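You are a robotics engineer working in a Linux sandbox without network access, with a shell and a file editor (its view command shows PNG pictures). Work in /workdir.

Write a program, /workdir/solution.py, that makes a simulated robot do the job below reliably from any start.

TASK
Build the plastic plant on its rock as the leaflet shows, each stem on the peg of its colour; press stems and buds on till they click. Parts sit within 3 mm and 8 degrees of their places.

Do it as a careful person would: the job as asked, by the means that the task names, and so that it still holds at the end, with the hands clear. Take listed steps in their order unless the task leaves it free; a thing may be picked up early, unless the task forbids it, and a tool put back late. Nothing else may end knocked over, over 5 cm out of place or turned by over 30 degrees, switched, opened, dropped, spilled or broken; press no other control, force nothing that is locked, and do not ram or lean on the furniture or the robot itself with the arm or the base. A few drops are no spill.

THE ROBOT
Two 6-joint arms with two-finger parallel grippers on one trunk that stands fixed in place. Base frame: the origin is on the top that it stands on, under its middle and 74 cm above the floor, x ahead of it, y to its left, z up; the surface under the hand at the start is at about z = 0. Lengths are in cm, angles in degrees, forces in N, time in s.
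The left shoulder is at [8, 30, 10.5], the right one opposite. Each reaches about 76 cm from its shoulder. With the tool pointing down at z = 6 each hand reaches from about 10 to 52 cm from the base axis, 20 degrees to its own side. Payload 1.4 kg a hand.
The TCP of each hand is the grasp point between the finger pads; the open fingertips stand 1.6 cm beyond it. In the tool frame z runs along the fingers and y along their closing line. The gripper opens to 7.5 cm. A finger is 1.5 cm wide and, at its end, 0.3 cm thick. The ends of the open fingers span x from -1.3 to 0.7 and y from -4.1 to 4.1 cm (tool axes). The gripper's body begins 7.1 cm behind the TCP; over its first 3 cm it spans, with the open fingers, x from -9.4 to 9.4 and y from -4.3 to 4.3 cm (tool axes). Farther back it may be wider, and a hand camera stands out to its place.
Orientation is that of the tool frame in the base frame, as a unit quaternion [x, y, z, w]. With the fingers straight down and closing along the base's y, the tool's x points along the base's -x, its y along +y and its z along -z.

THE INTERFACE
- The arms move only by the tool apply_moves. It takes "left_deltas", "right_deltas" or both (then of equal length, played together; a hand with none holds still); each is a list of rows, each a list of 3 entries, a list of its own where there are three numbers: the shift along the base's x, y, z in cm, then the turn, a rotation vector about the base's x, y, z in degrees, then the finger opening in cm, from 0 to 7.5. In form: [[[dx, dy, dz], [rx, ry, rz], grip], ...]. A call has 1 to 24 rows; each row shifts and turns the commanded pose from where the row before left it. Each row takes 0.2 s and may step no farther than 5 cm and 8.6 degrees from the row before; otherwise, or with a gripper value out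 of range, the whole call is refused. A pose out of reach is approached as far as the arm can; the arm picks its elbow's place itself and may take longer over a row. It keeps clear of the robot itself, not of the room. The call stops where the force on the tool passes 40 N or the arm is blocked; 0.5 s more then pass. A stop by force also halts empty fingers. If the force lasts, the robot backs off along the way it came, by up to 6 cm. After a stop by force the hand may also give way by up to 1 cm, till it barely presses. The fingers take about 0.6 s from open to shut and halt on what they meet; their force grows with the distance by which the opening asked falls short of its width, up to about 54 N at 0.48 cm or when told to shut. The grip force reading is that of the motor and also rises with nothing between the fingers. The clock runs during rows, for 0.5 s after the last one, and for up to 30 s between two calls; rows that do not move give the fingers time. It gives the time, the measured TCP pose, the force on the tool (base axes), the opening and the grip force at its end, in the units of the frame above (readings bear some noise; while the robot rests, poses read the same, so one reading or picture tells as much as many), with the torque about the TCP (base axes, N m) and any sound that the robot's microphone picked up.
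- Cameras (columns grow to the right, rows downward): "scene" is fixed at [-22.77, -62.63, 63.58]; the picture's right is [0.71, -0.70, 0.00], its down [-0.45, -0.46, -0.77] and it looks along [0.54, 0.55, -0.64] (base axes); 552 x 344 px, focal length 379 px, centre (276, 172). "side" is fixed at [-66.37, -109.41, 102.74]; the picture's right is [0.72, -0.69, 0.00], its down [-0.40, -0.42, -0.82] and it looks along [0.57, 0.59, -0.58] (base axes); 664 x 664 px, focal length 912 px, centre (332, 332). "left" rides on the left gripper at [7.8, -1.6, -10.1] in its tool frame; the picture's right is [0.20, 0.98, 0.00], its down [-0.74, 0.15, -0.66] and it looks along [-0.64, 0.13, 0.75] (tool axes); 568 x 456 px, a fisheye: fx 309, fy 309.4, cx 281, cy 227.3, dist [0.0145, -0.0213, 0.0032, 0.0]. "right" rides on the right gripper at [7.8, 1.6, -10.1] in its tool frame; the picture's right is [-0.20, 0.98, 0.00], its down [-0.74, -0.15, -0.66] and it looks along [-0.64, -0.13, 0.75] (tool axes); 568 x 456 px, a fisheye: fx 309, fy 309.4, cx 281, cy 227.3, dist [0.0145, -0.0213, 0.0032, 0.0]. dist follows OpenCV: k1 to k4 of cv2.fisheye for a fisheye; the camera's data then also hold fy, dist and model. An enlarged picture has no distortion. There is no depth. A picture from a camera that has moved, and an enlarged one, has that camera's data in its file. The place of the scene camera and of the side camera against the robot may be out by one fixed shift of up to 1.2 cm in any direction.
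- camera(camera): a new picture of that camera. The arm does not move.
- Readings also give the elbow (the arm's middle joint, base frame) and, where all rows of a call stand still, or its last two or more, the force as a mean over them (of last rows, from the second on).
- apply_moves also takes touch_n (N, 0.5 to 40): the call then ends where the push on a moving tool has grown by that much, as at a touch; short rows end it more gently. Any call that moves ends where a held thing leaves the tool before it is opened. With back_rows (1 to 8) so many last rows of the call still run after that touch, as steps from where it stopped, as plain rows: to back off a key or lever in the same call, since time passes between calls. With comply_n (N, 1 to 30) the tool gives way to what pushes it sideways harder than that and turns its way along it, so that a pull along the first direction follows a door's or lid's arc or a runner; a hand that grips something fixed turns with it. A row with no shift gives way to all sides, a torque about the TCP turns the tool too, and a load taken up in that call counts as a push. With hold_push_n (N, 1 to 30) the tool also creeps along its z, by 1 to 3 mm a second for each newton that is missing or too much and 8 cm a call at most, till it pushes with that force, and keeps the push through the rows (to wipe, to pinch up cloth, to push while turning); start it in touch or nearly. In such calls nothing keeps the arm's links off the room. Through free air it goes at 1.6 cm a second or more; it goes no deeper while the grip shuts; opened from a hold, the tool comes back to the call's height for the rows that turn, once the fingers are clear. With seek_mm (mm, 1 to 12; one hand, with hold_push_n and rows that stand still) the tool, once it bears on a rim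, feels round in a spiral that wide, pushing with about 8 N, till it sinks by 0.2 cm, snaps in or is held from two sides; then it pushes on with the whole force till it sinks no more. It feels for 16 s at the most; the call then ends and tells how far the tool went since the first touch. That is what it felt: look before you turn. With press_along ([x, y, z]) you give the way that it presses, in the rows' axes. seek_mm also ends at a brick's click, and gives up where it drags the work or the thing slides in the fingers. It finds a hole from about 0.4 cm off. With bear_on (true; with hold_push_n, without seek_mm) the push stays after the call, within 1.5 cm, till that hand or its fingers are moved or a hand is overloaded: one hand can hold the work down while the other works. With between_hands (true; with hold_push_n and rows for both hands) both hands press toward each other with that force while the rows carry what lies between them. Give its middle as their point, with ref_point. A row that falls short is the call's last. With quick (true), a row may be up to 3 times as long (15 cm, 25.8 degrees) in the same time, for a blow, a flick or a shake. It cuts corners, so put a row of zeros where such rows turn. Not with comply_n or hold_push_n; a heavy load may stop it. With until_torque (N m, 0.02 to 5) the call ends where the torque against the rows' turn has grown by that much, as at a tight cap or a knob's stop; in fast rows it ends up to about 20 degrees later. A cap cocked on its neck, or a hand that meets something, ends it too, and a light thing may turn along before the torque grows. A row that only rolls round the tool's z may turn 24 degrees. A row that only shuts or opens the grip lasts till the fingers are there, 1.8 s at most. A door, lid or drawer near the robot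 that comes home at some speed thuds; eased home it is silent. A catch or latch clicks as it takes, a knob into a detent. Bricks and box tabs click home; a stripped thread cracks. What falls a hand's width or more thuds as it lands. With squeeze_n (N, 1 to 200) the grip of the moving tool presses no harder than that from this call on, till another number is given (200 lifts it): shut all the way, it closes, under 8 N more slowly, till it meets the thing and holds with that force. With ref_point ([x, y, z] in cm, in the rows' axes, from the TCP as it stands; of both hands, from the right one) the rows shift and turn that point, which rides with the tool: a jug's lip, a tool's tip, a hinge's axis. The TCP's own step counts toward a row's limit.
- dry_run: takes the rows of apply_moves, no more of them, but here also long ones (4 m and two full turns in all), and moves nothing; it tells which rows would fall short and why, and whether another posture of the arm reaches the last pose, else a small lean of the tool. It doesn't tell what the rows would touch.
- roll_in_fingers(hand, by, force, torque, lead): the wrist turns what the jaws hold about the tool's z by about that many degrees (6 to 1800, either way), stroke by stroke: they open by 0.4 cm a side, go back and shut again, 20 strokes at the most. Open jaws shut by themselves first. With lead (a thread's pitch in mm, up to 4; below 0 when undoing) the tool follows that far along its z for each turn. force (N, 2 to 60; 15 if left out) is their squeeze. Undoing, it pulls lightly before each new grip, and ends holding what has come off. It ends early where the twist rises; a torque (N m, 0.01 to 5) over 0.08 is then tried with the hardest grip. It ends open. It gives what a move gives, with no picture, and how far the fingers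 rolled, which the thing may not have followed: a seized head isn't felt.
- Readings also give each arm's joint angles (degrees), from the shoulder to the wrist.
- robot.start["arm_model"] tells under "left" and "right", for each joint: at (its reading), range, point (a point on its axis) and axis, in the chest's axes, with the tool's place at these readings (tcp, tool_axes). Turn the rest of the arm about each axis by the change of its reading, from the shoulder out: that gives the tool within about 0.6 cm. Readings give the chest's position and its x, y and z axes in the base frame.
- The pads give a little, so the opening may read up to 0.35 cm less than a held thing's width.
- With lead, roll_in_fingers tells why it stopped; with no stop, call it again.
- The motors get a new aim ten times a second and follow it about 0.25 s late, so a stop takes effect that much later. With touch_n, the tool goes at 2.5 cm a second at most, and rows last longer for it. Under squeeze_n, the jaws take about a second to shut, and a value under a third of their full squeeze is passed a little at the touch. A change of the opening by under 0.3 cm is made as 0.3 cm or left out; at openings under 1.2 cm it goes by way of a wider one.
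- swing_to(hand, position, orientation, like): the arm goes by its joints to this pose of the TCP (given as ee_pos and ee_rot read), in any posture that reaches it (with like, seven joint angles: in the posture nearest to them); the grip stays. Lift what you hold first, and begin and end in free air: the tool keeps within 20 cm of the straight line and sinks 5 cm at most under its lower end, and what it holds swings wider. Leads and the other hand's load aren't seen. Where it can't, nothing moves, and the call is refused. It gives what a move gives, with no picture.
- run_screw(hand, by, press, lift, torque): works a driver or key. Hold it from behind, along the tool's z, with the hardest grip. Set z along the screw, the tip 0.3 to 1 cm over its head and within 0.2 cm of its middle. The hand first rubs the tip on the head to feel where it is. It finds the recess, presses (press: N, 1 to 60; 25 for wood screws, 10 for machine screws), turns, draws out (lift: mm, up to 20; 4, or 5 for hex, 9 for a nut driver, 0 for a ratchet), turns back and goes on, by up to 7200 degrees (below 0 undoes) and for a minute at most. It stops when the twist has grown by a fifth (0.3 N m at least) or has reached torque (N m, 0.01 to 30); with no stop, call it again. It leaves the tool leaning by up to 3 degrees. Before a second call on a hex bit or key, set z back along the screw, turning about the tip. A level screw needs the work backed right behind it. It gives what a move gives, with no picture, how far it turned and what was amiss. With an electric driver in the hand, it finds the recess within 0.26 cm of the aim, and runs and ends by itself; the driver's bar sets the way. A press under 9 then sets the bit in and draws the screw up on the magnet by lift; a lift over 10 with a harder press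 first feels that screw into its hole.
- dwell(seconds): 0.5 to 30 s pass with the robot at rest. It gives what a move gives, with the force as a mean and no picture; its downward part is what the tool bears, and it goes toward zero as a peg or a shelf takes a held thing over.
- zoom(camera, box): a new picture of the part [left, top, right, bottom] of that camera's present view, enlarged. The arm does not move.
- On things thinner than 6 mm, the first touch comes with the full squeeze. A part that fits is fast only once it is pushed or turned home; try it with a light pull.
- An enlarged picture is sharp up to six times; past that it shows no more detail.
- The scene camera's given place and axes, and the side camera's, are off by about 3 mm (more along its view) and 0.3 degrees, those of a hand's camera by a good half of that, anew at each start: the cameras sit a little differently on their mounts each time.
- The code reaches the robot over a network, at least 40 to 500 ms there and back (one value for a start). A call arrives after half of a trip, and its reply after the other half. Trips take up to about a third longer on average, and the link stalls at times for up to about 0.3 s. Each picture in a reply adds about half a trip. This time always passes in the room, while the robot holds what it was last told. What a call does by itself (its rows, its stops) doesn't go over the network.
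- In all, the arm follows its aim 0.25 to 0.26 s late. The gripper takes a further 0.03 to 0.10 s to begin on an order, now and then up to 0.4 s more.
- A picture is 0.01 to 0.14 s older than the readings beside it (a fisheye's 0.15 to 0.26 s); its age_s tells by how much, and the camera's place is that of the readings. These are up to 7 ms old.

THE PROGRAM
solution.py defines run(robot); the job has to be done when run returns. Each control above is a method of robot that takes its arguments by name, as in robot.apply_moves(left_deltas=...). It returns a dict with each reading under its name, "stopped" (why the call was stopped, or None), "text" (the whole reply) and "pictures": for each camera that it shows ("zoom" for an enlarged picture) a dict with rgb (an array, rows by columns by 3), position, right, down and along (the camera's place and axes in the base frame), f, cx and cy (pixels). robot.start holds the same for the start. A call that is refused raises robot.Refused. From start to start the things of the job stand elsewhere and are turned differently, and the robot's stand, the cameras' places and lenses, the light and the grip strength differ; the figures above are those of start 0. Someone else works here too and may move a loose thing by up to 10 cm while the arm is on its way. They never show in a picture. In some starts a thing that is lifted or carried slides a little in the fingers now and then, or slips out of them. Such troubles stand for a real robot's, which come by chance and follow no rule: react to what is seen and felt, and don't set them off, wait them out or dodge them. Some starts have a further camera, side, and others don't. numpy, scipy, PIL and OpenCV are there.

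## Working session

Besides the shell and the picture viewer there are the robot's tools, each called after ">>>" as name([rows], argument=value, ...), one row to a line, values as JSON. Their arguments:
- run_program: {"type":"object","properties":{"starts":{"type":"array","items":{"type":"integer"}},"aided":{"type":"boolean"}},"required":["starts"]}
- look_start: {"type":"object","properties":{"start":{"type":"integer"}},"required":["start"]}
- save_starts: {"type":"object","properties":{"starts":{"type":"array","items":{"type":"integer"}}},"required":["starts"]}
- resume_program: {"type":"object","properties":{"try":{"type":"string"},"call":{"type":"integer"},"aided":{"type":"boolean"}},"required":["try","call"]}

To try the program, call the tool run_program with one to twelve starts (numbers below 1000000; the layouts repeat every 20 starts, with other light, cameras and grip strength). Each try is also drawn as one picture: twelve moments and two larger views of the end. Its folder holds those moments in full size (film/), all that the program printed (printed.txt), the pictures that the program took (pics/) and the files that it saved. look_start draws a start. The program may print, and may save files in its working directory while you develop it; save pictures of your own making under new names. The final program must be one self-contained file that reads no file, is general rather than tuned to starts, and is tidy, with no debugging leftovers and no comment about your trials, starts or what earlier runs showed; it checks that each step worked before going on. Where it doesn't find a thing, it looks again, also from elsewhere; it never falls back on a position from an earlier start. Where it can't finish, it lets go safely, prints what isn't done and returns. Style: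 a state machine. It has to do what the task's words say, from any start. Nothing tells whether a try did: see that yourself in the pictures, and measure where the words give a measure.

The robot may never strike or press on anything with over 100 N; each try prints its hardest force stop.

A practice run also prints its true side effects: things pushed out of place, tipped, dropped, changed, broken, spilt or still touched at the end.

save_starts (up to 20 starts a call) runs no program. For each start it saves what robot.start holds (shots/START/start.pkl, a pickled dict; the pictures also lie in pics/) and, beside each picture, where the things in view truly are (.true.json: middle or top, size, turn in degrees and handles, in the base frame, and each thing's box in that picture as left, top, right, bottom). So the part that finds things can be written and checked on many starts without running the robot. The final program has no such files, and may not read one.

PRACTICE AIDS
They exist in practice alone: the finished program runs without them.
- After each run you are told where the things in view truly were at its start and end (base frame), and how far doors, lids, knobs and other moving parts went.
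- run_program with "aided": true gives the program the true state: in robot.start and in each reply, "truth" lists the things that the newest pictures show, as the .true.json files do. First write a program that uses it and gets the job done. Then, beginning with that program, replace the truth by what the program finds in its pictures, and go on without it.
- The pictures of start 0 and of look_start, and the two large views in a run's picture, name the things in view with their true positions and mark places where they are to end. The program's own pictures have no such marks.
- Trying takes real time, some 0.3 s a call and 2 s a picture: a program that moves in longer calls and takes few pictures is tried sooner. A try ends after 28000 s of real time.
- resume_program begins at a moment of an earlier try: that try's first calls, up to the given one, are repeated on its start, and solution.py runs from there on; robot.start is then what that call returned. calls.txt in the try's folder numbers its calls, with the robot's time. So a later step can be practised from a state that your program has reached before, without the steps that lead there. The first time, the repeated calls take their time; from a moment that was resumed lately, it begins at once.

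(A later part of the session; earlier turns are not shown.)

```bash
cd /workdir; cat src/f_job.py
```

```text
# --------------------------------------------------------------------------------------------
# Watching a part over its stem

@dataclass
class Fix:
    """What the cameras tell of a held part and the tip that it is to go on."""
    shift: np.ndarray  # from the part's mouth to the tip
    lean: np.ndarray   # the rotation vector that would make their axes agree
    spin: float = 0.0  # the turn that would set a ring's leaves right

    @property
    def twist(self):
        return self.lean + UP * self.spin


def triangulate(views, parts, tips):
    """Joins the fits in the carrier's and the watcher's pictures. Only differences within one
    picture count, so that the errors in the cameras' places drop out."""
    across = [unit(np.cross(tip.p - view.pose.p, tip.axis)) for view, tip in zip(views, tips)]
    upward = unit(np.cross(across[1], tips[1].p - views[1].pose.p))
    apart = [tip.p - part.p for part, tip in zip(parts, tips)]
    shift = np.linalg.solve(across + [upward], [across[0] @ apart[0], across[1] @ apart[1], upward @ apart[1]])
    lean = np.linalg.solve([np.cross(part.axis, n) for part, n in zip(parts, across)] + [parts[0].axis],
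                           [-np.degrees(n @ part.axis) for part, n in zip(parts, across)] + [0])
    return Fix(shift, lean)


class Tracker:
    """Follows a held part and its stem's tip in the cameras of the carrying and the watching hand."""

    def __init__(self, rig, scene, arm, stem):
        self.rig, self.arm, self.eye, self.load, self.stem = rig, arm, rig.other(arm), arm.load, stem
        self.goal, self.spike = scene.spike(stem)
        self.collar = scene.fitted([stem])[-1] if arm.load.kind.form == "bud" else None
        self.tip = self.own_tip = self.goal  # as the watcher sees it, and as the carrier does
        self.parallax = np.zeros(3)          # from the carrier's sight of a thing to the watcher's
        self.doubt = 1.8                     # of these, in cm

    def fit_tip(self, view, guess, reach):
        """The tip's pose in a picture. A short tip is looked for over the ring that it stands out of."""
        if self.collar and reach > 0.4:
            kind, pose = self.collar.kind, self.collar.pose.shifted(guess.p - self.goal.p)
            ring = match(view, kind.shape, kind.colour, spun(pose, 16), reach)
            if ring.quality > 0.45:
                guess, reach = Pose(ring.pose.along(HUB_HEIGHT + HOLE_DEPTH)), 0.25
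        found = match(view, self.spike, self.stem, rocked(view, guess, 3), reach, (0.2 + reach / 5, 1.5))
        if found.quality < (0.4 if reach < 0.5 else 0.55):
            raise Trouble("the %s stem's tip is not in sight" % self.stem)
        return found.pose

    def find_tip(self):
        self.tip = self.fit_tip(self.rig.look(self.eye, self.goal.p - UP, 5.0), self.goal, 2.5)
        self.parallax = self.tip.p - self.goal.p

    def fit_load(self, arm, reach):
        """A picture from one hand's camera with the held part covered, and the part's pose in it."""
        kind = self.load.kind
        guess = (self.arm.tool @ self.load.pose).shifted(self.parallax * (arm is self.eye))
        view = self.rig.look(arm, guess.p - UP * 0.5, max(kind.radius + 0.4, 2.6) + max(0, self.doubt - 0.8))
        jaws = fingers(self.arm.width).placed(self.load.pose.inverse())
        span = 50 if kind.form == "bud" and reach > 1 else 6
        guesses = spun(guess, 8) if kind.period else rocked(view, guess, span, 1.5 + span // 20)
        found = match(view, kind.shape, kind.colour, guesses, reach, (0.2 + reach / 3, 1.5), jaws)
        if found.quality < 0.45:
            raise Trouble("the %s hand's camera does not see the part" % arm.side)
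        view.cover(kind.shape, found.pose)
        view.cover(jaws, found.pose)
        return view, found.pose

    def fix(self):
        kind = self.load.kind
        own_view, own = self.fit_load(self.arm, 0.5)
        self.load.pose = self.arm.tool.inverse() @ own
        side_view, side = self.fit_load(self.eye, self.doubt)
        self.parallax = side.p - own.p
        if not kind.period:
            self.tip = self.fit_tip(side_view, self.tip, 0.4)
        own_tip = self.fit_tip(own_view, self.own_tip, self.doubt)
        fix = triangulate([own_view, side_view], [own, side], [own_tip, self.tip])
        if kind.period:
            fix.spin = wrap(bearing(self.goal.R[:, 0]) - bearing(own.R[:, 0]), kind.period)
        self.own_tip, self.doubt = Pose(own.p + fix.shift), 0.7
        return fix

    def adopt(self, fix):
        """Takes the part's lean, which its own hand's camera hardly sees, from the watcher."""
        own = self.arm.tool @ self.load.pose
        own = own.turned(swing(own.axis, rotation(-fix.lean) @ UP), self.arm.tool.along(0.8))
        self.load.pose = self.arm.tool.inverse() @ own

    def depth(self):
        """How far the tip has gone into the part; 0 if the part has slipped past it."""
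        view, side = self.fit_load(self.eye, 1.0)
        mouth, tip, below = view.project(np.array([side.p, self.tip.p, self.tip.p - UP]))
        depth = (mouth - tip) @ (below - tip) / norm(below - tip) ** 2
        return depth * (norm(tip + depth * (below - tip) - mouth) < 0.6 * view.scale(side.p))


# --------------------------------------------------------------------------------------------
# The job

SQUEEZE = {"ring": 20, "stem": 200, "bud": 200}
LEAF_SQUEEZE = 8
LEAN_LIMIT = {"ring": 2.5, "stem": 2.5, "bud": 4.5}
SPIN_LIMIT, SPIN_TOLERANCE = 2.5, 4.0  # of a ring's leaves: over its stem, and in its place
LONGEST_SLIDE, LAST_SLIDE = 6.5, 4.0  # of a ring down its stem: in the fingers, and by itself
ENTERED = 0.22  # a tip that is so deep in a part has found its hole
TRIES, REGRIPS = 10, 5  # for each step


def grips(arm, part):
    """Whether the fingers stand as far apart as they should on this part."""
    return -0.4 - 2.0 * part.upturned < arm.width - part.grip_width < 0.4


class State(Enum):
    SURVEY = auto()
    CHOOSE = auto()
    APPROACH = auto()
    GRASP = auto()
    SET_DOWN = auto()
    HOLD_OUT = auto()
    TAKE_OVER = auto()
    CARRY = auto()
    ALIGN = auto()
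    INSERT = auto()
    SLIDE = auto()
    PRESS = auto()
    TWIST = auto()
    RELEASE = auto()
    CONFIRM = auto()
    RECOVER = auto()
    DONE = auto()


class Job:
    """The state machine. Each state is the method of its name and returns the next state."""

    def __init__(self, robot):
        self.rig, self.scene = Rig(robot), Scene()
        self.planner = Planner(self.rig, self.scene)
        self.finder = Finder(self.rig, self.scene, self.planner)
        self.steps, self.given_up, self.flaws = list(STEPS), [], []
        self.plan = self.tracker = self.target = None
        self.mishaps = self.regrips = 0

    def run(self, state=State.SURVEY):
        while state is not State.DONE:
            try:
                state = getattr(self, state.name.lower())()
            except (Trouble, self.rig.robot.Refused) as trouble:
                print("%s: %s" % (state.name.lower(), trouble))
                self.mishaps += 1
                state = State.RECOVER if self.mishaps < TRIES + 4 else State.DONE
        for stem in PLANT:
            left = [colour + " " + KINDS[colour].form for at, colour in self.given_up + self.steps if at == stem]
            if left:
                print("not done at the %s peg: %s" % (stem, ", ".join(left)))
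        for flaw in self.flaws:
            print("not done:", flaw)

    @property
    def stem(self):
        return self.steps[0][0]

    @property
    def kind(self):
        return KINDS[self.steps[0][1]]

    @property
    def due(self):
        """This step's part, in its place."""
        return Part(self.kind, self.scene.seat(self.stem, len(self.scene.built[self.stem])))

    @property
    def arm(self):
        return self.plan.arm

    @property
    def load(self):
        return self.plan and self.arm.load

    @property
    def mouth(self):
        return self.arm.tool @ self.load.pose.p

    def holding(self):
        return self.load is not None and grips(self.arm, self.plan.part)

    def onward(self):
        """The state that the plan has next for a part in the hand."""
        return State.HOLD_OUT if self.plan.passed else State.SET_DOWN if self.plan.spot else State.CARRY

    def let_go(self):
        """Opens the fingers and draws them off the part."""
        arm, opening = self.arm, self.plan.part.opening
        self.rig.grip(arm, opening)
        arm.load = None
        clear = self.planner.stand_off(arm, arm.tool, opening)
        self.rig.glide(arm, arm.tool.shifted(UP * 4) if clear is None else arm.forward(clear))

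    def seen_on_stem(self):
        """Looks whether this step's part is on its stem, and notes how it is turned."""
        due = self.due
        pose = self.finder.overlook(due, self.arm)
        if pose:
            self.scene.threaded = Part(self.kind, due.pose.turned(turn(2, due.spin_to(pose))))
        return pose is not None

    def go_on(self, steps):
        self.steps, self.mishaps, self.regrips = steps, 0, 0
        self.scene.threaded, self.rig.clicked = None, False
        return State.CHOOSE

    def survey(self):
        """Finds the rock and the parts. A part that is not on the table may be on its stem."""
        wanted = [KINDS[colour] for _, colour in self.steps]
        self.finder.survey(wanted)
        if self.scene.rock is None:
            raise Trouble("the rock is not in sight")
        self.scene.enclose()
        if self.plan and self.kind in self.finder.missing(wanted) and (self.seen_on_stem() or self.scene.threaded):
            return State.CONFIRM
        self.scene.threaded = None
        return State.CHOOSE

    def choose(self):
        if not self.steps:
            for arm in sorted(self.rig.arms, key=lambda arm: self.plan is not None and arm is not self.arm):
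                self.planner.park(arm)
            return State.DONE
        parts = [part for part in self.scene.loose if part.kind is self.kind]
        if not parts:
            raise Trouble("no %s %s is in sight" % (self.kind.colour, self.kind.form))
        self.plan = self.planner.plan(parts, self.stem)
        return State.APPROACH

    def approach(self):
        """Goes near the part and looks at it afresh."""
        arm, part, kind = self.arm, self.plan.part, self.kind
        self.planner.park(self.rig.other(arm))
        arm.opening = part.opening
        self.planner.go(arm, self.planner.stand_off(arm, self.plan.tool, part.opening))
        if self.scene.threaded:
            pose = self.finder.inspect_threaded(arm, part, 8)
            if pose is None:
                return State.CONFIRM
            self.plan.follow(pose)
            return State.GRASP
        found = self.finder.inspect(arm, kind, [part.pose] + resting(kind, part.middle * [1, 1, 0]), 2.5)
        if found.quality < (0.55 if kind.form == "stem" else 0.62):
            raise Trouble("the part is not where it was")
        before = part.pose
        self.plan.follow(settled(found.pose))
        if norm(part.pose.p - before.p) > 2.5 or angle_between(before.axis, part.pose.axis) > 12:
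            self.mishaps += 1
            return State.CHOOSE
        return State.GRASP

    def grasp(self):
        arm, part, kind = self.arm, self.plan.part, self.kind
        self.planner.failed.append(self.plan.tool)
        self.rig.straddle(arm, self.plan.tool, 0.0 if part.standing else -0.6)
        self.rig.grip(arm, 0, LEAF_SQUEEZE if part.upturned else SQUEEZE[kind.form])
        arm.load = Part(kind, arm.tool.inverse() @ part.pose)
        if not self.holding():
            raise Trouble("the fingers did not close on the part")
        self.planner.failed.pop()
        if self.scene.threaded:
            self.finder.inspect_load(arm)
            return State.TWIST if kind.period else State.PRESS
        self.scene.loose.remove(part)
        if kind.period and part.pose.tilt < 1:
            self.scene.vacant.append(part.pose.p)
        self.rig.glide(arm, arm.tool.shifted(UP * 3))
        self.finder.inspect_load(arm)
        return self.onward()

    def hold_out(self):
        """Holds the part out, top first, toward the other hand."""
        offer = self.planner.offer(self.arm, self.load, self.arm.width)
        if offer is None:
            self.mishaps += 1
            return State.SET_DOWN
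        self.planner.park(self.rig.other(self.arm))
        self.planner.go(self.arm, offer)
        self.finder.inspect_load(self.arm)
        return State.TAKE_OVER

    def take_over(self):
        """Takes the part with the other hand, as if it stood on the table."""
        giver, taker, kind = self.arm, self.rig.other(self.arm), self.kind
        plans = self.planner.receptions(giver, giver.joints, giver.width, Part(kind, giver.tool @ self.load.pose))
        if not plans:
            raise Trouble("the other hand cannot get at the part")
        plan = plans[self.mishaps % len(plans)]
        taker.opening = kind.opening
        self.planner.go(taker, taker.solve(plan.ready))
        found = self.finder.inspect(taker, kind, spun(plan.part.pose, 16 * bool(kind.period)), 2.5)
        note("offer %.2f" % found.quality, found.pose.p - plan.part.pose.p, "tilt %.0f" % found.pose.tilt, angle_between(found.pose.axis, plan.part.pose.axis), taker.joints)
        if found.quality < 0.55:
            raise Trouble("the other hand does not see the part")
        plan.follow(found.pose)
        self.rig.glide(taker, plan.ready)
        self.rig.glide(taker, plan.tool, 0.5)
        self.rig.look(taker, plan.part.middle, 5)  # note(
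        self.rig.grip(taker, 0, SQUEEZE[kind.form])
        note("taker", taker.width, taker.force, giver.width, giver.force, taker.tool.R.T @ (taker.tool.p - plan.tool.p))
        if abs(taker.width - kind.grip_width) > 0.4:
            self.rig.grip(taker, kind.opening)
            self.rig.glide(taker, plan.ready)
            raise Trouble("the other hand did not close on the part")
        self.rig.grip(giver, self.plan.part.opening)
        giver.load, taker.load = None, Part(kind, taker.tool.inverse() @ plan.part.pose)
        plan.part.pose = Pose(self.plan.part.middle * [1, 1, 0], turn(2, bearing(plan.tool.R[:, 1])))
        plan.tool = plan.part.pose @ taker.load.pose.inverse()
        self.plan = plan
        for arm in (giver, taker):
            self.rig.glide(arm, arm.tool.shifted(-4 * arm.tool.axis))
        self.planner.park(giver)
        self.finder.inspect_load(taker)
        return State.CARRY

    def set_down(self):
        """Puts the part on the table: at the planned spot, or else wherever it can go."""
        arm, part = self.arm, self.plan.part
        self.planner.park(self.rig.other(arm))
        for spot in filter(None, [self.plan.spot, *self.planner.set_downs(arm, part, self.load), part.pose]):
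            tool = self.plan.tool if spot is part.pose else spot @ self.load.pose.inverse()
            try:
                self.planner.go(arm, arm.solve(tool.shifted(UP * 3), 0.0))
                self.rig.descend(arm, tool, self.load.pose.p, 1.5, 0.3, -0.4)
            except NoWay:
                continue
            self.scene.loose.append(Part(self.kind, spot))
            self.let_go()
            return State.CHOOSE if self.mishaps < TRIES else State.RECOVER
        raise NoWay("the part cannot be put down")

    def carry(self):
        """Brings the watching hand to its post and the part over its stem."""
        arm, eye = self.arm, self.rig.other(self.arm)
        placing = (self.planner.placing(arm, self.load, self.stem, variant=self.mishaps)
                   or self.planner.placing(arm, self.load, self.stem, spare=-0.3))
        if placing is None:
            self.mishaps += 1
            note("!! cannot go on as held")
            return State.SET_DOWN
        hover, watch = placing
        eye.opening = 7.5
        if self.planner.hinders(arm, watch, self.stem):
            self.planner.park(arm)
        self.planner.go(eye, watch)
        self.tracker = Tracker(self.rig, self.scene, arm, self.stem)
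        self.tracker.find_tip()
        self.planner.go(arm, arm.raised(hover, 1.5))
        self.rig.move(arm, [arm.raised(hover, 0.7 * (self.kind.form == "bud"))])
        return State.ALIGN

    def align(self):
        """Steers the part till lowering it by the shoulder brings its mouth on the tip."""
        arm = self.arm
        for attempt in range(12):
            fix = self.tracker.fix()
            point, tip = self.load.pose.p, self.mouth + fix.shift
            shifts = arm.split(self.mouth, fix.shift)[1]
            miss, gap = norm(shifts[0] + shifts[1]), min(-fix.shift[2], -shifts[2, 2])
            room = 0.35 + 2.5 * abs(arm.jacobian(arm.joints, tip)[2, WRIST_PITCH])
            near = 0.45 if self.kind.form == "bud" else room + 0.2
            note("align", attempt, fix.shift, fix.twist.round(1), "miss %.2f gap %.2f" % (miss, gap))
            if norm(fix.twist) > 10:
                self.tracker.adopt(fix)
                raise Trouble("the part sits askew in the fingers")
            straight = max(norm(fix.lean) - LEAN_LIMIT[self.kind.form], abs(fix.spin) - SPIN_LIMIT) < 0.15 * attempt
            if straight and miss < 0.06 + 0.005 * attempt and 0 < gap < 1.7 * near:
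                self.target = tip
                self.tracker.adopt(fix)
                return State.INSERT
            goal = arm.tool.turned(rotation(fix.twist * (not straight)), self.mouth).shifted(fix.shift)
            if gap < room - 0.3:
                self.rig.nod(arm, room + 0.3 - gap, point)
            if straight and miss < 0.6 and gap < room + 0.9:
                self.rig.steer(arm, point, tip, 0.04)
                self.rig.lower(arm, point, tip, near)
            else:
                self.rig.descend(arm, goal, point, room + 1.2, 0.1, near + 0.2 * (attempt == 0))
        raise Trouble("the part does not come to rest over the tip")

    def insert(self):
        """Lowers the part onto the tip and sees that it has gone over it."""
        arm, point = self.arm, self.load.pose.p
        self.rig.lower(arm, point, self.target, -0.6)
        depth = self.tracker.depth()
        note("insert", 0, "%.2f" % depth, arm.force)
        if depth < ENTERED:
            self.rig.press(arm, arm.tool, point, 2.5, 1.3, False)
            self.rig.relax(arm)
            depth = self.tracker.depth()
            note("insert", 1, "%.2f" % depth, arm.force)
        if depth < ENTERED:
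            self.rig.nod(arm, 1.0 + max(0, (self.target - self.mouth)[2]), point)
            self.mishaps += 1
            note("!! rests on the tip")
            return State.ALIGN if self.mishaps < TRIES else State.RECOVER
        self.target, self.scene.threaded = self.mouth + UP * depth, self.due
        can_press = self.kind.form != "ring" and angle_between(arm.tool.axis, -UP) < 45
        return State.PRESS if can_press else State.SLIDE

    def slide(self):
        """Takes the part down its stem till it has only a short way left to slide by itself."""
        arm, way = self.arm, norm(self.tracker.goal.p - self.scene.threaded.pose.p)
        depth = self.planner.slide(arm, self.stem, min(way - LAST_SLIDE, LONGEST_SLIDE))
        if depth > 1.5:
            self.rig.glide(arm, arm.tool.shifted(-UP * depth))
            note("slid %.1f" % depth, arm.force)
            self.rig.relax(arm)
        else:
            self.rig.lower(arm, self.load.pose.p, self.target, -1.0)
        return State.RELEASE

    def press(self):
        """Sets the part straight and pushes ever harder till it clicks."""
        arm = self.arm
        start = arm.tool.turned(swing((arm.tool @ self.load.pose).axis, UP), self.mouth)
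        note("lean", rotation_vector(start.R @ arm.tool.R.T))
        for force in range(5, min(21 + 6 * self.regrips, 33), 3):
            if not self.rig.clicked:
                self.rig.press(arm, start, self.load.pose.p, force, 2.0 * (force > 12), self.kind.form == "stem")
                note("press", force, arm.tool.p - start.p, arm.force, arm.width)
        self.rig.relax(arm)
        return State.RELEASE

    def twist(self):
        """Turns a ring on its stem till its leaves stand as the leaflet shows."""
        arm, due = self.arm, self.due
        spin = self.scene.threaded.spin_to(due.pose)
        self.rig.glide(arm, arm.tool.turned(turn(2, spin), self.mouth).shifted(UP * 0.2))
        self.rig.relax(arm)
        note("twist", spin, arm.force)
        self.scene.threaded = due
        return State.RELEASE

    def release(self):
        self.let_go()
        return State.CONFIRM if self.seen_on_stem() or self.rig.clicked else State.SURVEY

    def confirm(self):
        """Counts the part as fitted, or takes it again to turn it or to press it home."""
        spin = self.scene.threaded.spin_to(self.due.pose)
        if not (abs(spin) < SPIN_TOLERANCE if self.kind.period else self.rig.clicked):
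            self.regrips += 1
            note("!! no click" if not spin else "!! spun %.0f" % spin)
            plan = self.planner.regrip(self.scene.threaded, spin) if self.regrips < REGRIPS else None
            if plan:
                self.plan, self.mishaps = plan, 0
                return State.APPROACH
            self.flaws.append("the %s %s at the %s peg %s" % (
                self.kind.colour, self.kind.form, self.stem, "is turned wrongly" if spin else "has not clicked"))
        self.scene.built[self.stem].append(self.kind)
        return self.go_on(self.steps[1:])

    def recover(self):
        """Gets clear and tries again; after too many tries it leaves that stem as it is."""
        if not self.steps:
            return State.DONE
        if self.load and self.scene.threaded:
            return State.RELEASE
        if self.holding():
            self.rig.glide(self.arm, self.arm.tool.shifted(UP * 3))
            self.planner.park(self.rig.other(self.arm))
            if self.mishaps >= TRIES:
                return State.SET_DOWN
            self.planner.park(self.arm)
            self.finder.inspect_load(self.arm)
            return self.onward()
        if self.load:
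            self.let_go()
        if self.scene.threaded and (self.rig.clicked or self.seen_on_stem()):
            return State.CONFIRM
        if self.mishaps < TRIES:
            return State.SURVEY
        self.given_up += [step for step in self.steps if step[0] == self.stem]
        return self.go_on([step for step in self.steps if step not in self.given_up])


def run(robot):
    Job(robot).run()
```

```bash
cd /workdir; cat src/a_head.py src/b_vision.py
```

```text
"""Builds the plastic plant on its rock.

One hand carries a part while the other one watches from the side. Outline models of the parts
are fitted to both hand cameras' pictures, and the part is steered until its hole is over its
peg or stem. Lengths are in cm, angles in degrees, forces in N.
"""
import heapq
from collections import Counter
from dataclasses import dataclass
from enum import Enum, auto
from functools import lru_cache
from itertools import combinations, islice, product

import cv2
import numpy as np
from scipy.optimize import least_squares
from scipy.spatial import cKDTree
from scipy.spatial.transform import Rotation

# --------------------------------------------------------------------------------------------
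# Geometry

UP = np.array([0.0, 0.0, 1.0])
norm = np.linalg.norm


def unit(v):
    return v / (norm(v, axis=-1, keepdims=True) + 1e-12)


def turn(axis, angle):
    """Rotation matrix about the base's x (0), y (1) or z (2)."""
    c, s = np.cos(np.radians(angle)), np.sin(np.radians(angle))
    i, j = (axis + 1) % 3, (axis + 2) % 3
    matrix = np.eye(3)
    matrix[i, i], matrix[i, j], matrix[j, i], matrix[j, j] = c, -s, s, c
    return matrix


def rotation(vector):
    return Rotation.from_rotvec(vector, degrees=True).as_matrix()


def rotation_vector(matrix):
    return Rotation.from_matrix(matrix).as_rotvec(degrees=True)


def angle_between(a, b):
    return np.degrees(np.arctan2(norm(np.cross(a, b)), a @ b))


def swing(a, b):
    """The shortest rotation that takes direction a to direction b."""
    axis = np.cross(a, b)
    return rotation(unit(axis if norm(axis) > 1e-9 else np.roll(a, 1)) * angle_between(a, b))


def bearing(v):
    return np.degrees(np.arctan2(v[1], v[0]))


def wrap(angle, period=360.0):
    return (angle + period / 2) % period - period / 2


def leaning(yaw, pitch):
    """Tool orientation with the fingers tipped from straight down toward the bearing yaw."""
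    return turn(2, yaw) @ turn(1, -pitch) @ np.diag([-1.0, 1.0, -1.0])


class Pose:
    def __init__(self, p, R=None):
        self.p = np.array(p, float)
        self.R = np.eye(3) if R is None else np.array(R, float)

    def __matmul__(self, other):
        if isinstance(other, Pose):
            return Pose(self.R @ other.p + self.p, self.R @ other.R)
        return np.asarray(other, float) @ self.R.T + self.p

    @property
    def axis(self):
        return self.R[:, 2]

    def inverse(self):
        return Pose(-self.R.T @ self.p, self.R.T)

    def shifted(self, by):
        return Pose(self.p + by, self.R)

    def turned(self, matrix, about=None):
        about = self.p if about is None else about
        return Pose(about + matrix @ (self.p - about), matrix @ self.R)

    @property
    def tilt(self):
        return angle_between(self.axis, UP)

    def along(self, distance):
        return self.p + self.axis * distance


class Shape:
    """A union of convex pieces, each given by its corners."""

    def __init__(self, *pieces):
        self.pieces = pieces
        self.corners = np.concatenate(pieces)
        self.starts = np.cumsum([0] + [len(piece) for piece in pieces])

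    def placed(self, pose):
        return Shape(*[pose @ piece for piece in self.pieces])


def lathe(*profile, sides=24):
    """Corners of a convex solid of revolution from (radius, height) pairs."""
    a = np.linspace(0, 2 * np.pi, sides, endpoint=False)
    return np.concatenate([np.c_[r * np.cos(a), r * np.sin(a), np.full(sides, z)]
                           for r, z in profile])


# --------------------------------------------------------------------------------------------
# The kit. Every part has its origin at the mouth of its hole and its z along the hole.

PLANT = {  # stem colour: its rings from the bottom up, and its bud
    "white": (("green", "red", "yellow"), "orange"),
    "black": (("green", "teal", "teal", "red", "yellow"), "purple"),
    "brown": (("green", "green", "teal", "teal", "red", "yellow"), "pink"),
}
STEPS = [  # (stem, part) in the leaflet's order
    *((stem, stem) for stem in PLANT),
    *((stem, ring) for colour in ("green", "teal", "red", "yellow")
      for stem, (rings, _) in PLANT.items() for ring in rings if ring == colour),
    *((stem, bud) for stem, (_, bud) in PLANT.items())]
PEG_PLACES = {"white": 7.0, "black": -7.0, "brown": 0.0}  # along the rock
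STAGGER = 25.0     # turn of each ring's leaves against those under it
HUB_HEIGHT = 1.8   # also that of a stem's socket
HOLE_DEPTH = 0.9
PEG_HEIGHT = 0.95
ROD_RADIUS = 0.2
LEAF_TIPS = 0.78   # their height on the hub
ROCK_TOP = 1.9
TRAY_FLOOR = 0.4
STEM_LENGTH = {stem: HUB_HEIGHT * (1 + len(rings)) + HOLE_DEPTH for stem, (rings, _) in PLANT.items()}
HUES = {"green": (122, 24), "teal": (170, 20), "red": (2, 14), "yellow": (47, 14),
        "purple": (265, 25), "pink": (334, 15), "orange": (24, 12), "brown": (18, 13)}


def blade(length, width):
    """Flat outline of a leaf that points along x."""
    steps = ((0.0, 0.25), (0.32, 0.8), (0.62, 1.0), (0.86, 0.6), (1.0, 0.07))
    return np.array([[t * length, side * w * width / 2] for t, w in steps for side in (1, -1)])


def ring_shape(count, slope, blades):
    hub = lathe((0.59, 0), (0.635, 0.05), (0.635, HUB_HEIGHT - 0.05), (0.59, HUB_HEIGHT))
    leaves = [np.array([[x + 0.55, y, 0.15 + slope * x + face]
                        for x, y in flat for face in (-0.012, 0.012)]) for flat in blades]
    return Shape(hub, *[leaf @ turn(2, 360 / count * i).T for i in range(count) for leaf in leaves])


def frond():
    blades = [blade(2.33, 0.22)]
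    for i, length in enumerate((0.6, 0.74, 0.8, 0.78, 0.69, 0.52)):
        for side in (1, -1):
            blades.append(blade(length, 0.18) @ turn(2, side * 65)[:2, :2].T + [0.53 + 0.278 * i, 0])
    return blades


def rod_piece(bottom, top):
    return lathe((ROD_RADIUS, bottom), (ROD_RADIUS, top - 0.06), (0.14, top), sides=16)


SOCKET = lathe((0.7, 0), (0.7, HUB_HEIGHT))
DISC = lathe((1.35, -0.02), (1.35, 0), sides=40)
PEG = Shape(DISC, lathe((0.3, 0), (0.3, PEG_HEIGHT - 0.11), (0.2, PEG_HEIGHT)))
BUD = Shape(lathe((0.64, 0), (0.64, 1.34)),
            lathe((0.7, 1.31), (0.88, 1.54), (0.98, 2.01), (0.82, 2.6), (0.39, 3.12)))


@dataclass(eq=False)
class Kind:
    form: str
    colour: str
    shape: Shape
    radius: float       # of the whole part
    height: float
    grip_height: float  # where the fingers take it
    grip_width: float
    period: float = 0.0  # turn after which it looks the same; 0 for round parts

    @property
    def grip_depth(self):
        """How far beyond the TCP the fingers hold it."""
        return 1.0 if self.period else 0.6

    @property
    def opening(self):
        return max(2.6, self.grip_width + 1.3)


def ring_kind(colour, count, slope, blades):
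    shape = ring_shape(count, slope, blades)
    return Kind("ring", colour, shape, shape.corners[:, 0].max(), HUB_HEIGHT, 1.6, 1.27, 360 / count)


KINDS = {kind.colour: kind for kind in (
    ring_kind("green", 6, 0.245, [blade(2.52, 1.34)]),
    ring_kind("teal", 6, 0.26, frond()),
    ring_kind("red", 7, 0.32, [blade(1.92, 0.82)]),
    ring_kind("yellow", 8, 0.41, [blade(1.55, 0.54)]),
    *(Kind("bud", bud, BUD, 1.0, 3.15, 2.0, 1.85) for _, bud in PLANT.values()),
    *(Kind("stem", colour, Shape(SOCKET, rod_piece(HUB_HEIGHT, length)), 0.7, length,
           max(3.6, length - 6.0), 2 * ROD_RADIUS) for colour, length in STEM_LENGTH.items()))}
DISCS = {stem: Kind("disc", stem, Shape(DISC), 1.35, 0, 0, 0) for stem in PLANT}  # under the pegs


# --------------------------------------------------------------------------------------------
# Pictures

def sample(image, pixels):
    """Bilinear look-up; zero outside the picture."""
    flat = pixels.reshape(-1, 2).astype(np.float32)
    padded = np.concatenate([flat, np.zeros((-len(flat) % 1024, 2), np.float32)])
    values = cv2.remap(image, padded.reshape(-1, 1024, 2), None, cv2.INTER_LINEAR)
    depth = image.shape[2:]
    return values.reshape((-1,) + depth)[:len(flat)].reshape(pixels.shape[:-1] + depth)


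def ramp(value, low, high):
    return np.clip((value - low) / (high - low), 0, 1)


def blur(image, sigma):
    return cv2.GaussianBlur(image, (0, 0), sigma)


class Lens:
    """A camera's place and projection."""

    def __init__(self, picture, pose):
        self.pose = pose
        self.f = np.array([picture["f"], picture.get("fy", picture["f"])], float)
        self.centre = np.array([picture["cx"], picture["cy"]], float)
        self.bend = picture["dist"] if picture.get("model") == "fisheye" else None
        self.size = np.array(picture["rgb"].shape[1::-1])

    def stretch(self, angle):
        return 1 + sum(k * angle ** (2 * i + 2) for i, k in enumerate(self.bend))

    def project(self, points):
        local = (np.asarray(points, float) - self.pose.p) @ self.pose.R
        if self.bend is None:
            return self.centre + self.f * local[..., :2] / np.maximum(local[..., 2:], 0.5)
        angle = np.arctan2(norm(local[..., :2], axis=-1, keepdims=True), local[..., 2:])
        return self.centre + self.f * unit(local[..., :2]) * angle * self.stretch(np.minimum(angle, 1.3))

    def ray(self, pixels):
        flat = (np.asarray(pixels, float) - self.centre) / self.f
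        if self.bend is None:
            return unit(np.concatenate([flat, np.ones_like(flat[..., :1])], -1) @ self.pose.R.T)
        radius = angle = norm(flat, axis=-1, keepdims=True)
        for _ in range(5):
            angle = radius / self.stretch(angle)
        return np.concatenate([unit(flat) * np.sin(angle), np.cos(angle)], -1) @ self.pose.R.T

    def scale(self, point):
        """Pixels per cm at this point."""
        across = unit(np.cross(point - self.pose.p, self.pose.R[:, 1]))
        return norm(self.project(point + 0.1 * across) - self.project(point)) / 0.1

    def shows(self, pixels, margin=4):
        return ((pixels > margin) & (pixels < self.size - 1 - margin)).all(-1)


def picture_pose(picture):
    return Pose(picture["position"], np.array([picture[k] for k in ("right", "down", "along")]).T)


class View(Lens):
    """A picture with its camera, and the colours and edges in it."""

    def __init__(self, picture, pose, cast=1.0):
        super().__init__(picture, pose)
        smooth = blur((picture["rgb"] / cast).astype(np.float32), 0.8)
        self.hsv = cv2.cvtColor(smooth / 255, cv2.COLOR_RGB2HSV)
        self.log = np.log(smooth + 25)
        self.grain = max(0.04, 3.5 * np.median(norm(self.log[:, 2:] - self.log[:, :-2], axis=-1)))
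        self.tints = {}
        self.covered = np.zeros(self.size[::-1], np.uint8)
        if self.bend is not None:
            self.covered[:] = 255
            cv2.circle(self.covered, tuple(int(c) for c in self.centre), int(0.97 * self.f[0]), 0, -1)

    def tint(self, colour):
        """How much each pixel looks like a part of this colour, from 0 to 1."""
        if colour not in self.tints:
            hue, saturation, value = cv2.split(self.hsv)
            if colour == "black":
                like = ramp(value, 0.38, 0.24) * ramp(saturation * value, 0.09, 0.05)
            elif colour == "white":
                like = ramp(value, 0.25, 0.4) * ramp(saturation, 0.27, 0.17)
            else:
                middle, width = HUES[colour]
                least = 0.2 if colour in ("green", "teal", "purple") else 0.33
                like = (ramp(abs(wrap(hue - middle)), width + 3, width - 3)
                        * ramp(saturation, least, least + 0.2) * ramp(value, 0.03, 0.08))
            self.tints[colour] = like.astype(np.float32)
        return self.tints[colour]

    def border(self, colour, pixels, normals):
        """How much each place looks like the border of a part, the normal pointing out of it."""
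        outward = sample(self.log, pixels + 1.2 * normals) - sample(self.log, pixels - 1.2 * normals)
        step = norm(outward, axis=-1)
        edge = step ** 2 / (step ** 2 + self.grain ** 2) * (0.6 + 0.4 * ramp(step, 0, 0.6))
        tint = self.tint(colour)
        inside, outside = sample(tint, pixels - 2 * normals), sample(tint, pixels + 2 * normals)
        if colour == "white":
            return edge * (0.1 + 0.9 * inside)
        if colour == "black":
            return edge * (0.05 + 0.95 * inside) * (0.25 + 0.75 * ramp(outward.mean(-1), 0, 0.06))
        return edge * (0.05 * (1 - outside) + 0.95 * inside * (1 - 0.9 * outside))

    def silhouette(self, shape, pose):
        """The filled silhouette, and the corner numbers that each edge of a piece runs between."""
        pixels = self.project(pose @ shape.corners).astype(np.float32)
        mask = np.zeros(self.size[::-1], np.uint8)
        edges = []
        for first, end in zip(shape.starts, shape.starts[1:]):
            hull = cv2.convexHull(pixels[first:end], returnPoints=False)[:, 0] + first
            cv2.fillConvexPoly(mask, np.round(pixels[hull] * 16).astype(np.int32), 255, 8, 4)
            edges.append(np.c_[hull, np.roll(hull, -1)])
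        return mask, np.concatenate(edges), pixels

    def cast_on(self, shape, pose):
        """The camera's colour cast, as it shows on a grey thing."""
        inside = cv2.erode(self.silhouette(shape, pose)[0], np.ones((11, 11))) > 0
        grey = np.exp(self.log[inside]) - 25
        return np.median(grey / grey.mean(1, keepdims=True), 0)

    def cover(self, shape, pose):
        """Marks the part of the picture that this shape hides from later fits."""
        self.covered |= cv2.dilate(self.silhouette(shape, pose)[0], np.ones((7, 7)))

    def bares(self, points):
        """The share of these points that lies in the picture and is not hidden."""
        pixels = self.project(points)
        return (self.shows(pixels) & (sample(self.covered, pixels) < 100)).mean()

    def outline(self, shape, pose, hidden=None, spacing=3.0):
        """Points on the visible outline (in the shape's frame) and their normals in the picture."""
        mask, edges, pixels = self.silhouette(shape, pose)
        runs = pixels[edges[:, 1]] - pixels[edges[:, 0]]
        lengths = norm(runs, axis=1)
        ends = np.cumsum(lengths)
        marks = np.arange(spacing / 2, ends[-1], max(spacing, ends[-1] / 1500))
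        which = np.searchsorted(ends, marks)
        share = ((ends[which] - marks) / lengths[which])[:, None]
        points = shape.corners[edges[which, 0]] * share + shape.corners[edges[which, 1]] * (1 - share)
        normals = unit(runs[which] @ [[0, -1], [1, 0]])
        pixels = self.project(pose @ points)
        free = self.shows(pixels) & (sample(mask, pixels + 2 * normals) < 100)
        free &= sample(self.covered, pixels) < 100
        if hidden is not None:
            free &= sample(self.silhouette(hidden, pose)[0], pixels) < 100
        return points[free], normals[free]


@dataclass
class Match:
    pose: Pose
    quality: float  # share of the outline that the picture bears out


def shortlist(view, shape, colour, guesses, reach, hidden, count):
    """Slides each guess over the picture; returns the poses where the outline fits best."""
    scale = view.scale(guesses[0].p)
    cell = max(1.0, 0.07 * scale)
    gx, gy = cv2.Sobel(view.log, -1, 1, 0) / 4, cv2.Sobel(view.log, -1, 0, 1) / 4
    xx, yy, xy = (gx * gx).sum(-1), (gy * gy).sum(-1), (gx * gy).sum(-1)
    tint = view.tint(colour)
    weight = cv2.dilate(tint, np.ones((5, 5))) / (xx + yy + view.grain ** 2)
    contrast = 0.5 if colour == "white" else 3.0
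    features = np.dstack([(xx - yy) * weight, 2 * xy * weight,
                          cv2.Sobel(tint, -1, 1, 0) * contrast / 4, cv2.Sobel(tint, -1, 0, 1) * contrast / 4])
    features = blur(cv2.resize(features.astype(np.float32), None, fx=1 / cell, fy=1 / cell,
                               interpolation=cv2.INTER_AREA), 1.0)
    span = int(reach * scale / cell) + 1
    padded = cv2.copyMakeBorder(features, span, span + 2, span, span + 2, cv2.BORDER_CONSTANT)
    shifts = np.stack(np.meshgrid(*[np.arange(-span, span + 1)] * 2), -1)
    nearness = 1 - 0.25 * (norm(shifts, axis=-1) / span) ** 2
    found = []
    for guess in guesses:
        points, normals = view.outline(shape, guess, hidden)
        if len(points) < 8:
            continue
        cells = np.round((view.project(guess @ points) + 0.5) / cell - 0.5).astype(int)
        (left, top), (width, height) = cells.min(0), np.ptp(cells, axis=0) + 1
        nx, ny = normals.T
        template = np.zeros((height, width, 4), np.float32)
        np.add.at(template, (cells[:, 1] - top, cells[:, 0] - left),
                  np.c_[nx * nx - ny * ny, 2 * nx * ny, -nx, -ny] / len(points))
        window = padded[top:top + height + 2 * span, left:left + width + 2 * span]
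        score = cv2.matchTemplate(window, template, cv2.TM_CCORR) * nearness
        for _ in range(2):
            _, best, _, spot = cv2.minMaxLoc(score)
            cv2.circle(score, spot, 4, 0, -1)
            middle = guess @ points.mean(0)
            moved = view.ray(view.project(middle) + shifts[spot[1], spot[0]] * cell)
            found.append((best, guess.shifted(view.pose.p + moved * norm(middle - view.pose.p) - middle)))
    return [pose for _, pose in sorted(found, key=lambda entry: -entry[0])[:count]]


def refine(view, shape, colour, guess, spread, hidden):
    """Pulls the outline onto the borders near it. spread: the guess's doubt in cm and degrees."""
    stiffness = np.diag(np.repeat(spread, 3) ** -2.0)
    pose, moved, quality = guess, np.zeros(6), 0.0
    for sigma in np.geomspace(max(1.5, 0.09 * view.scale(guess.p)), 1.2, 4):
        points, normals = view.outline(shape, pose, hidden)
        if len(points) < 8:
            return Match(guess, 0.0)
        probes = np.linspace(-2.5 * sigma, 2.5 * sigma, int(4 * sigma) + 7)
        window = np.exp(-0.5 * (probes / sigma) ** 2) * (probes[1] - probes[0])
        for _ in range(5):
            world = pose @ points
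            pixels = view.project(world)
            pull = np.stack([((view.project(world + 0.01 * e) - pixels) * normals).sum(1) / 0.01
                             for e in np.eye(3)], 1)
            jacobian = np.c_[pull, np.radians(np.cross(world - pose.p, pull))]
            evidence = view.border(colour, pixels[:, None] + probes[:, None] * normals[:, None],
                                   normals[:, None])
            votes = evidence ** 2 * window
            total = votes.sum(1) + 1e-9
            weights = total / (total + 0.15) / (2 * sigma) ** 2
            step = 1.3 * np.linalg.solve(jacobian.T * weights @ jacobian + stiffness,
                                         jacobian.T * weights @ (votes @ probes / total) - stiffness @ moved)
            moved += step
            pose = pose.turned(rotation(step[3:])).shifted(step[:3])
        quality = ramp(evidence[:, abs(probes) < 1.6].max(1), 0.08, 0.4).mean()
    return Match(pose, float(quality))


def match(view, shape, colour, guesses, reach, spread=(0.7, 3.0), hidden=None, tries=3):
    """The best fit of a shape within reach (cm across the view) of any of the guessed poses."""
    matches = [refine(view, shape, colour, pose, spread, hidden)
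               for pose in shortlist(view, shape, colour, guesses, reach, hidden, tries)]
    return max(matches, key=lambda m: m.quality, default=Match(guesses[0], 0.0))


def spun(pose, span, step=4.0):
    """The pose turned about its own axis by every step within the span."""
    return [pose.turned(rotation(pose.axis * a)) for a in np.arange(-span / 2, span / 2 + 0.1, step)]


def tipped(pose, span, step):
    """The pose leant to every side by every step up to the span."""
    angles = np.arange(-span, span + 0.1, step)
    return [pose.turned(rotation(pose.R @ [a, b, 0])) for a in angles for b in angles if np.hypot(a, b) < span + step / 2]


def rocked(view, pose, span, step=1.5):
    """The pose turned about the line of sight by every step within the span."""
    sight = unit(pose.p - view.pose.p)
    return [pose.turned(rotation(sight * a)) for a in np.arange(-span / 2, span / 2 + 0.1, step)]
```

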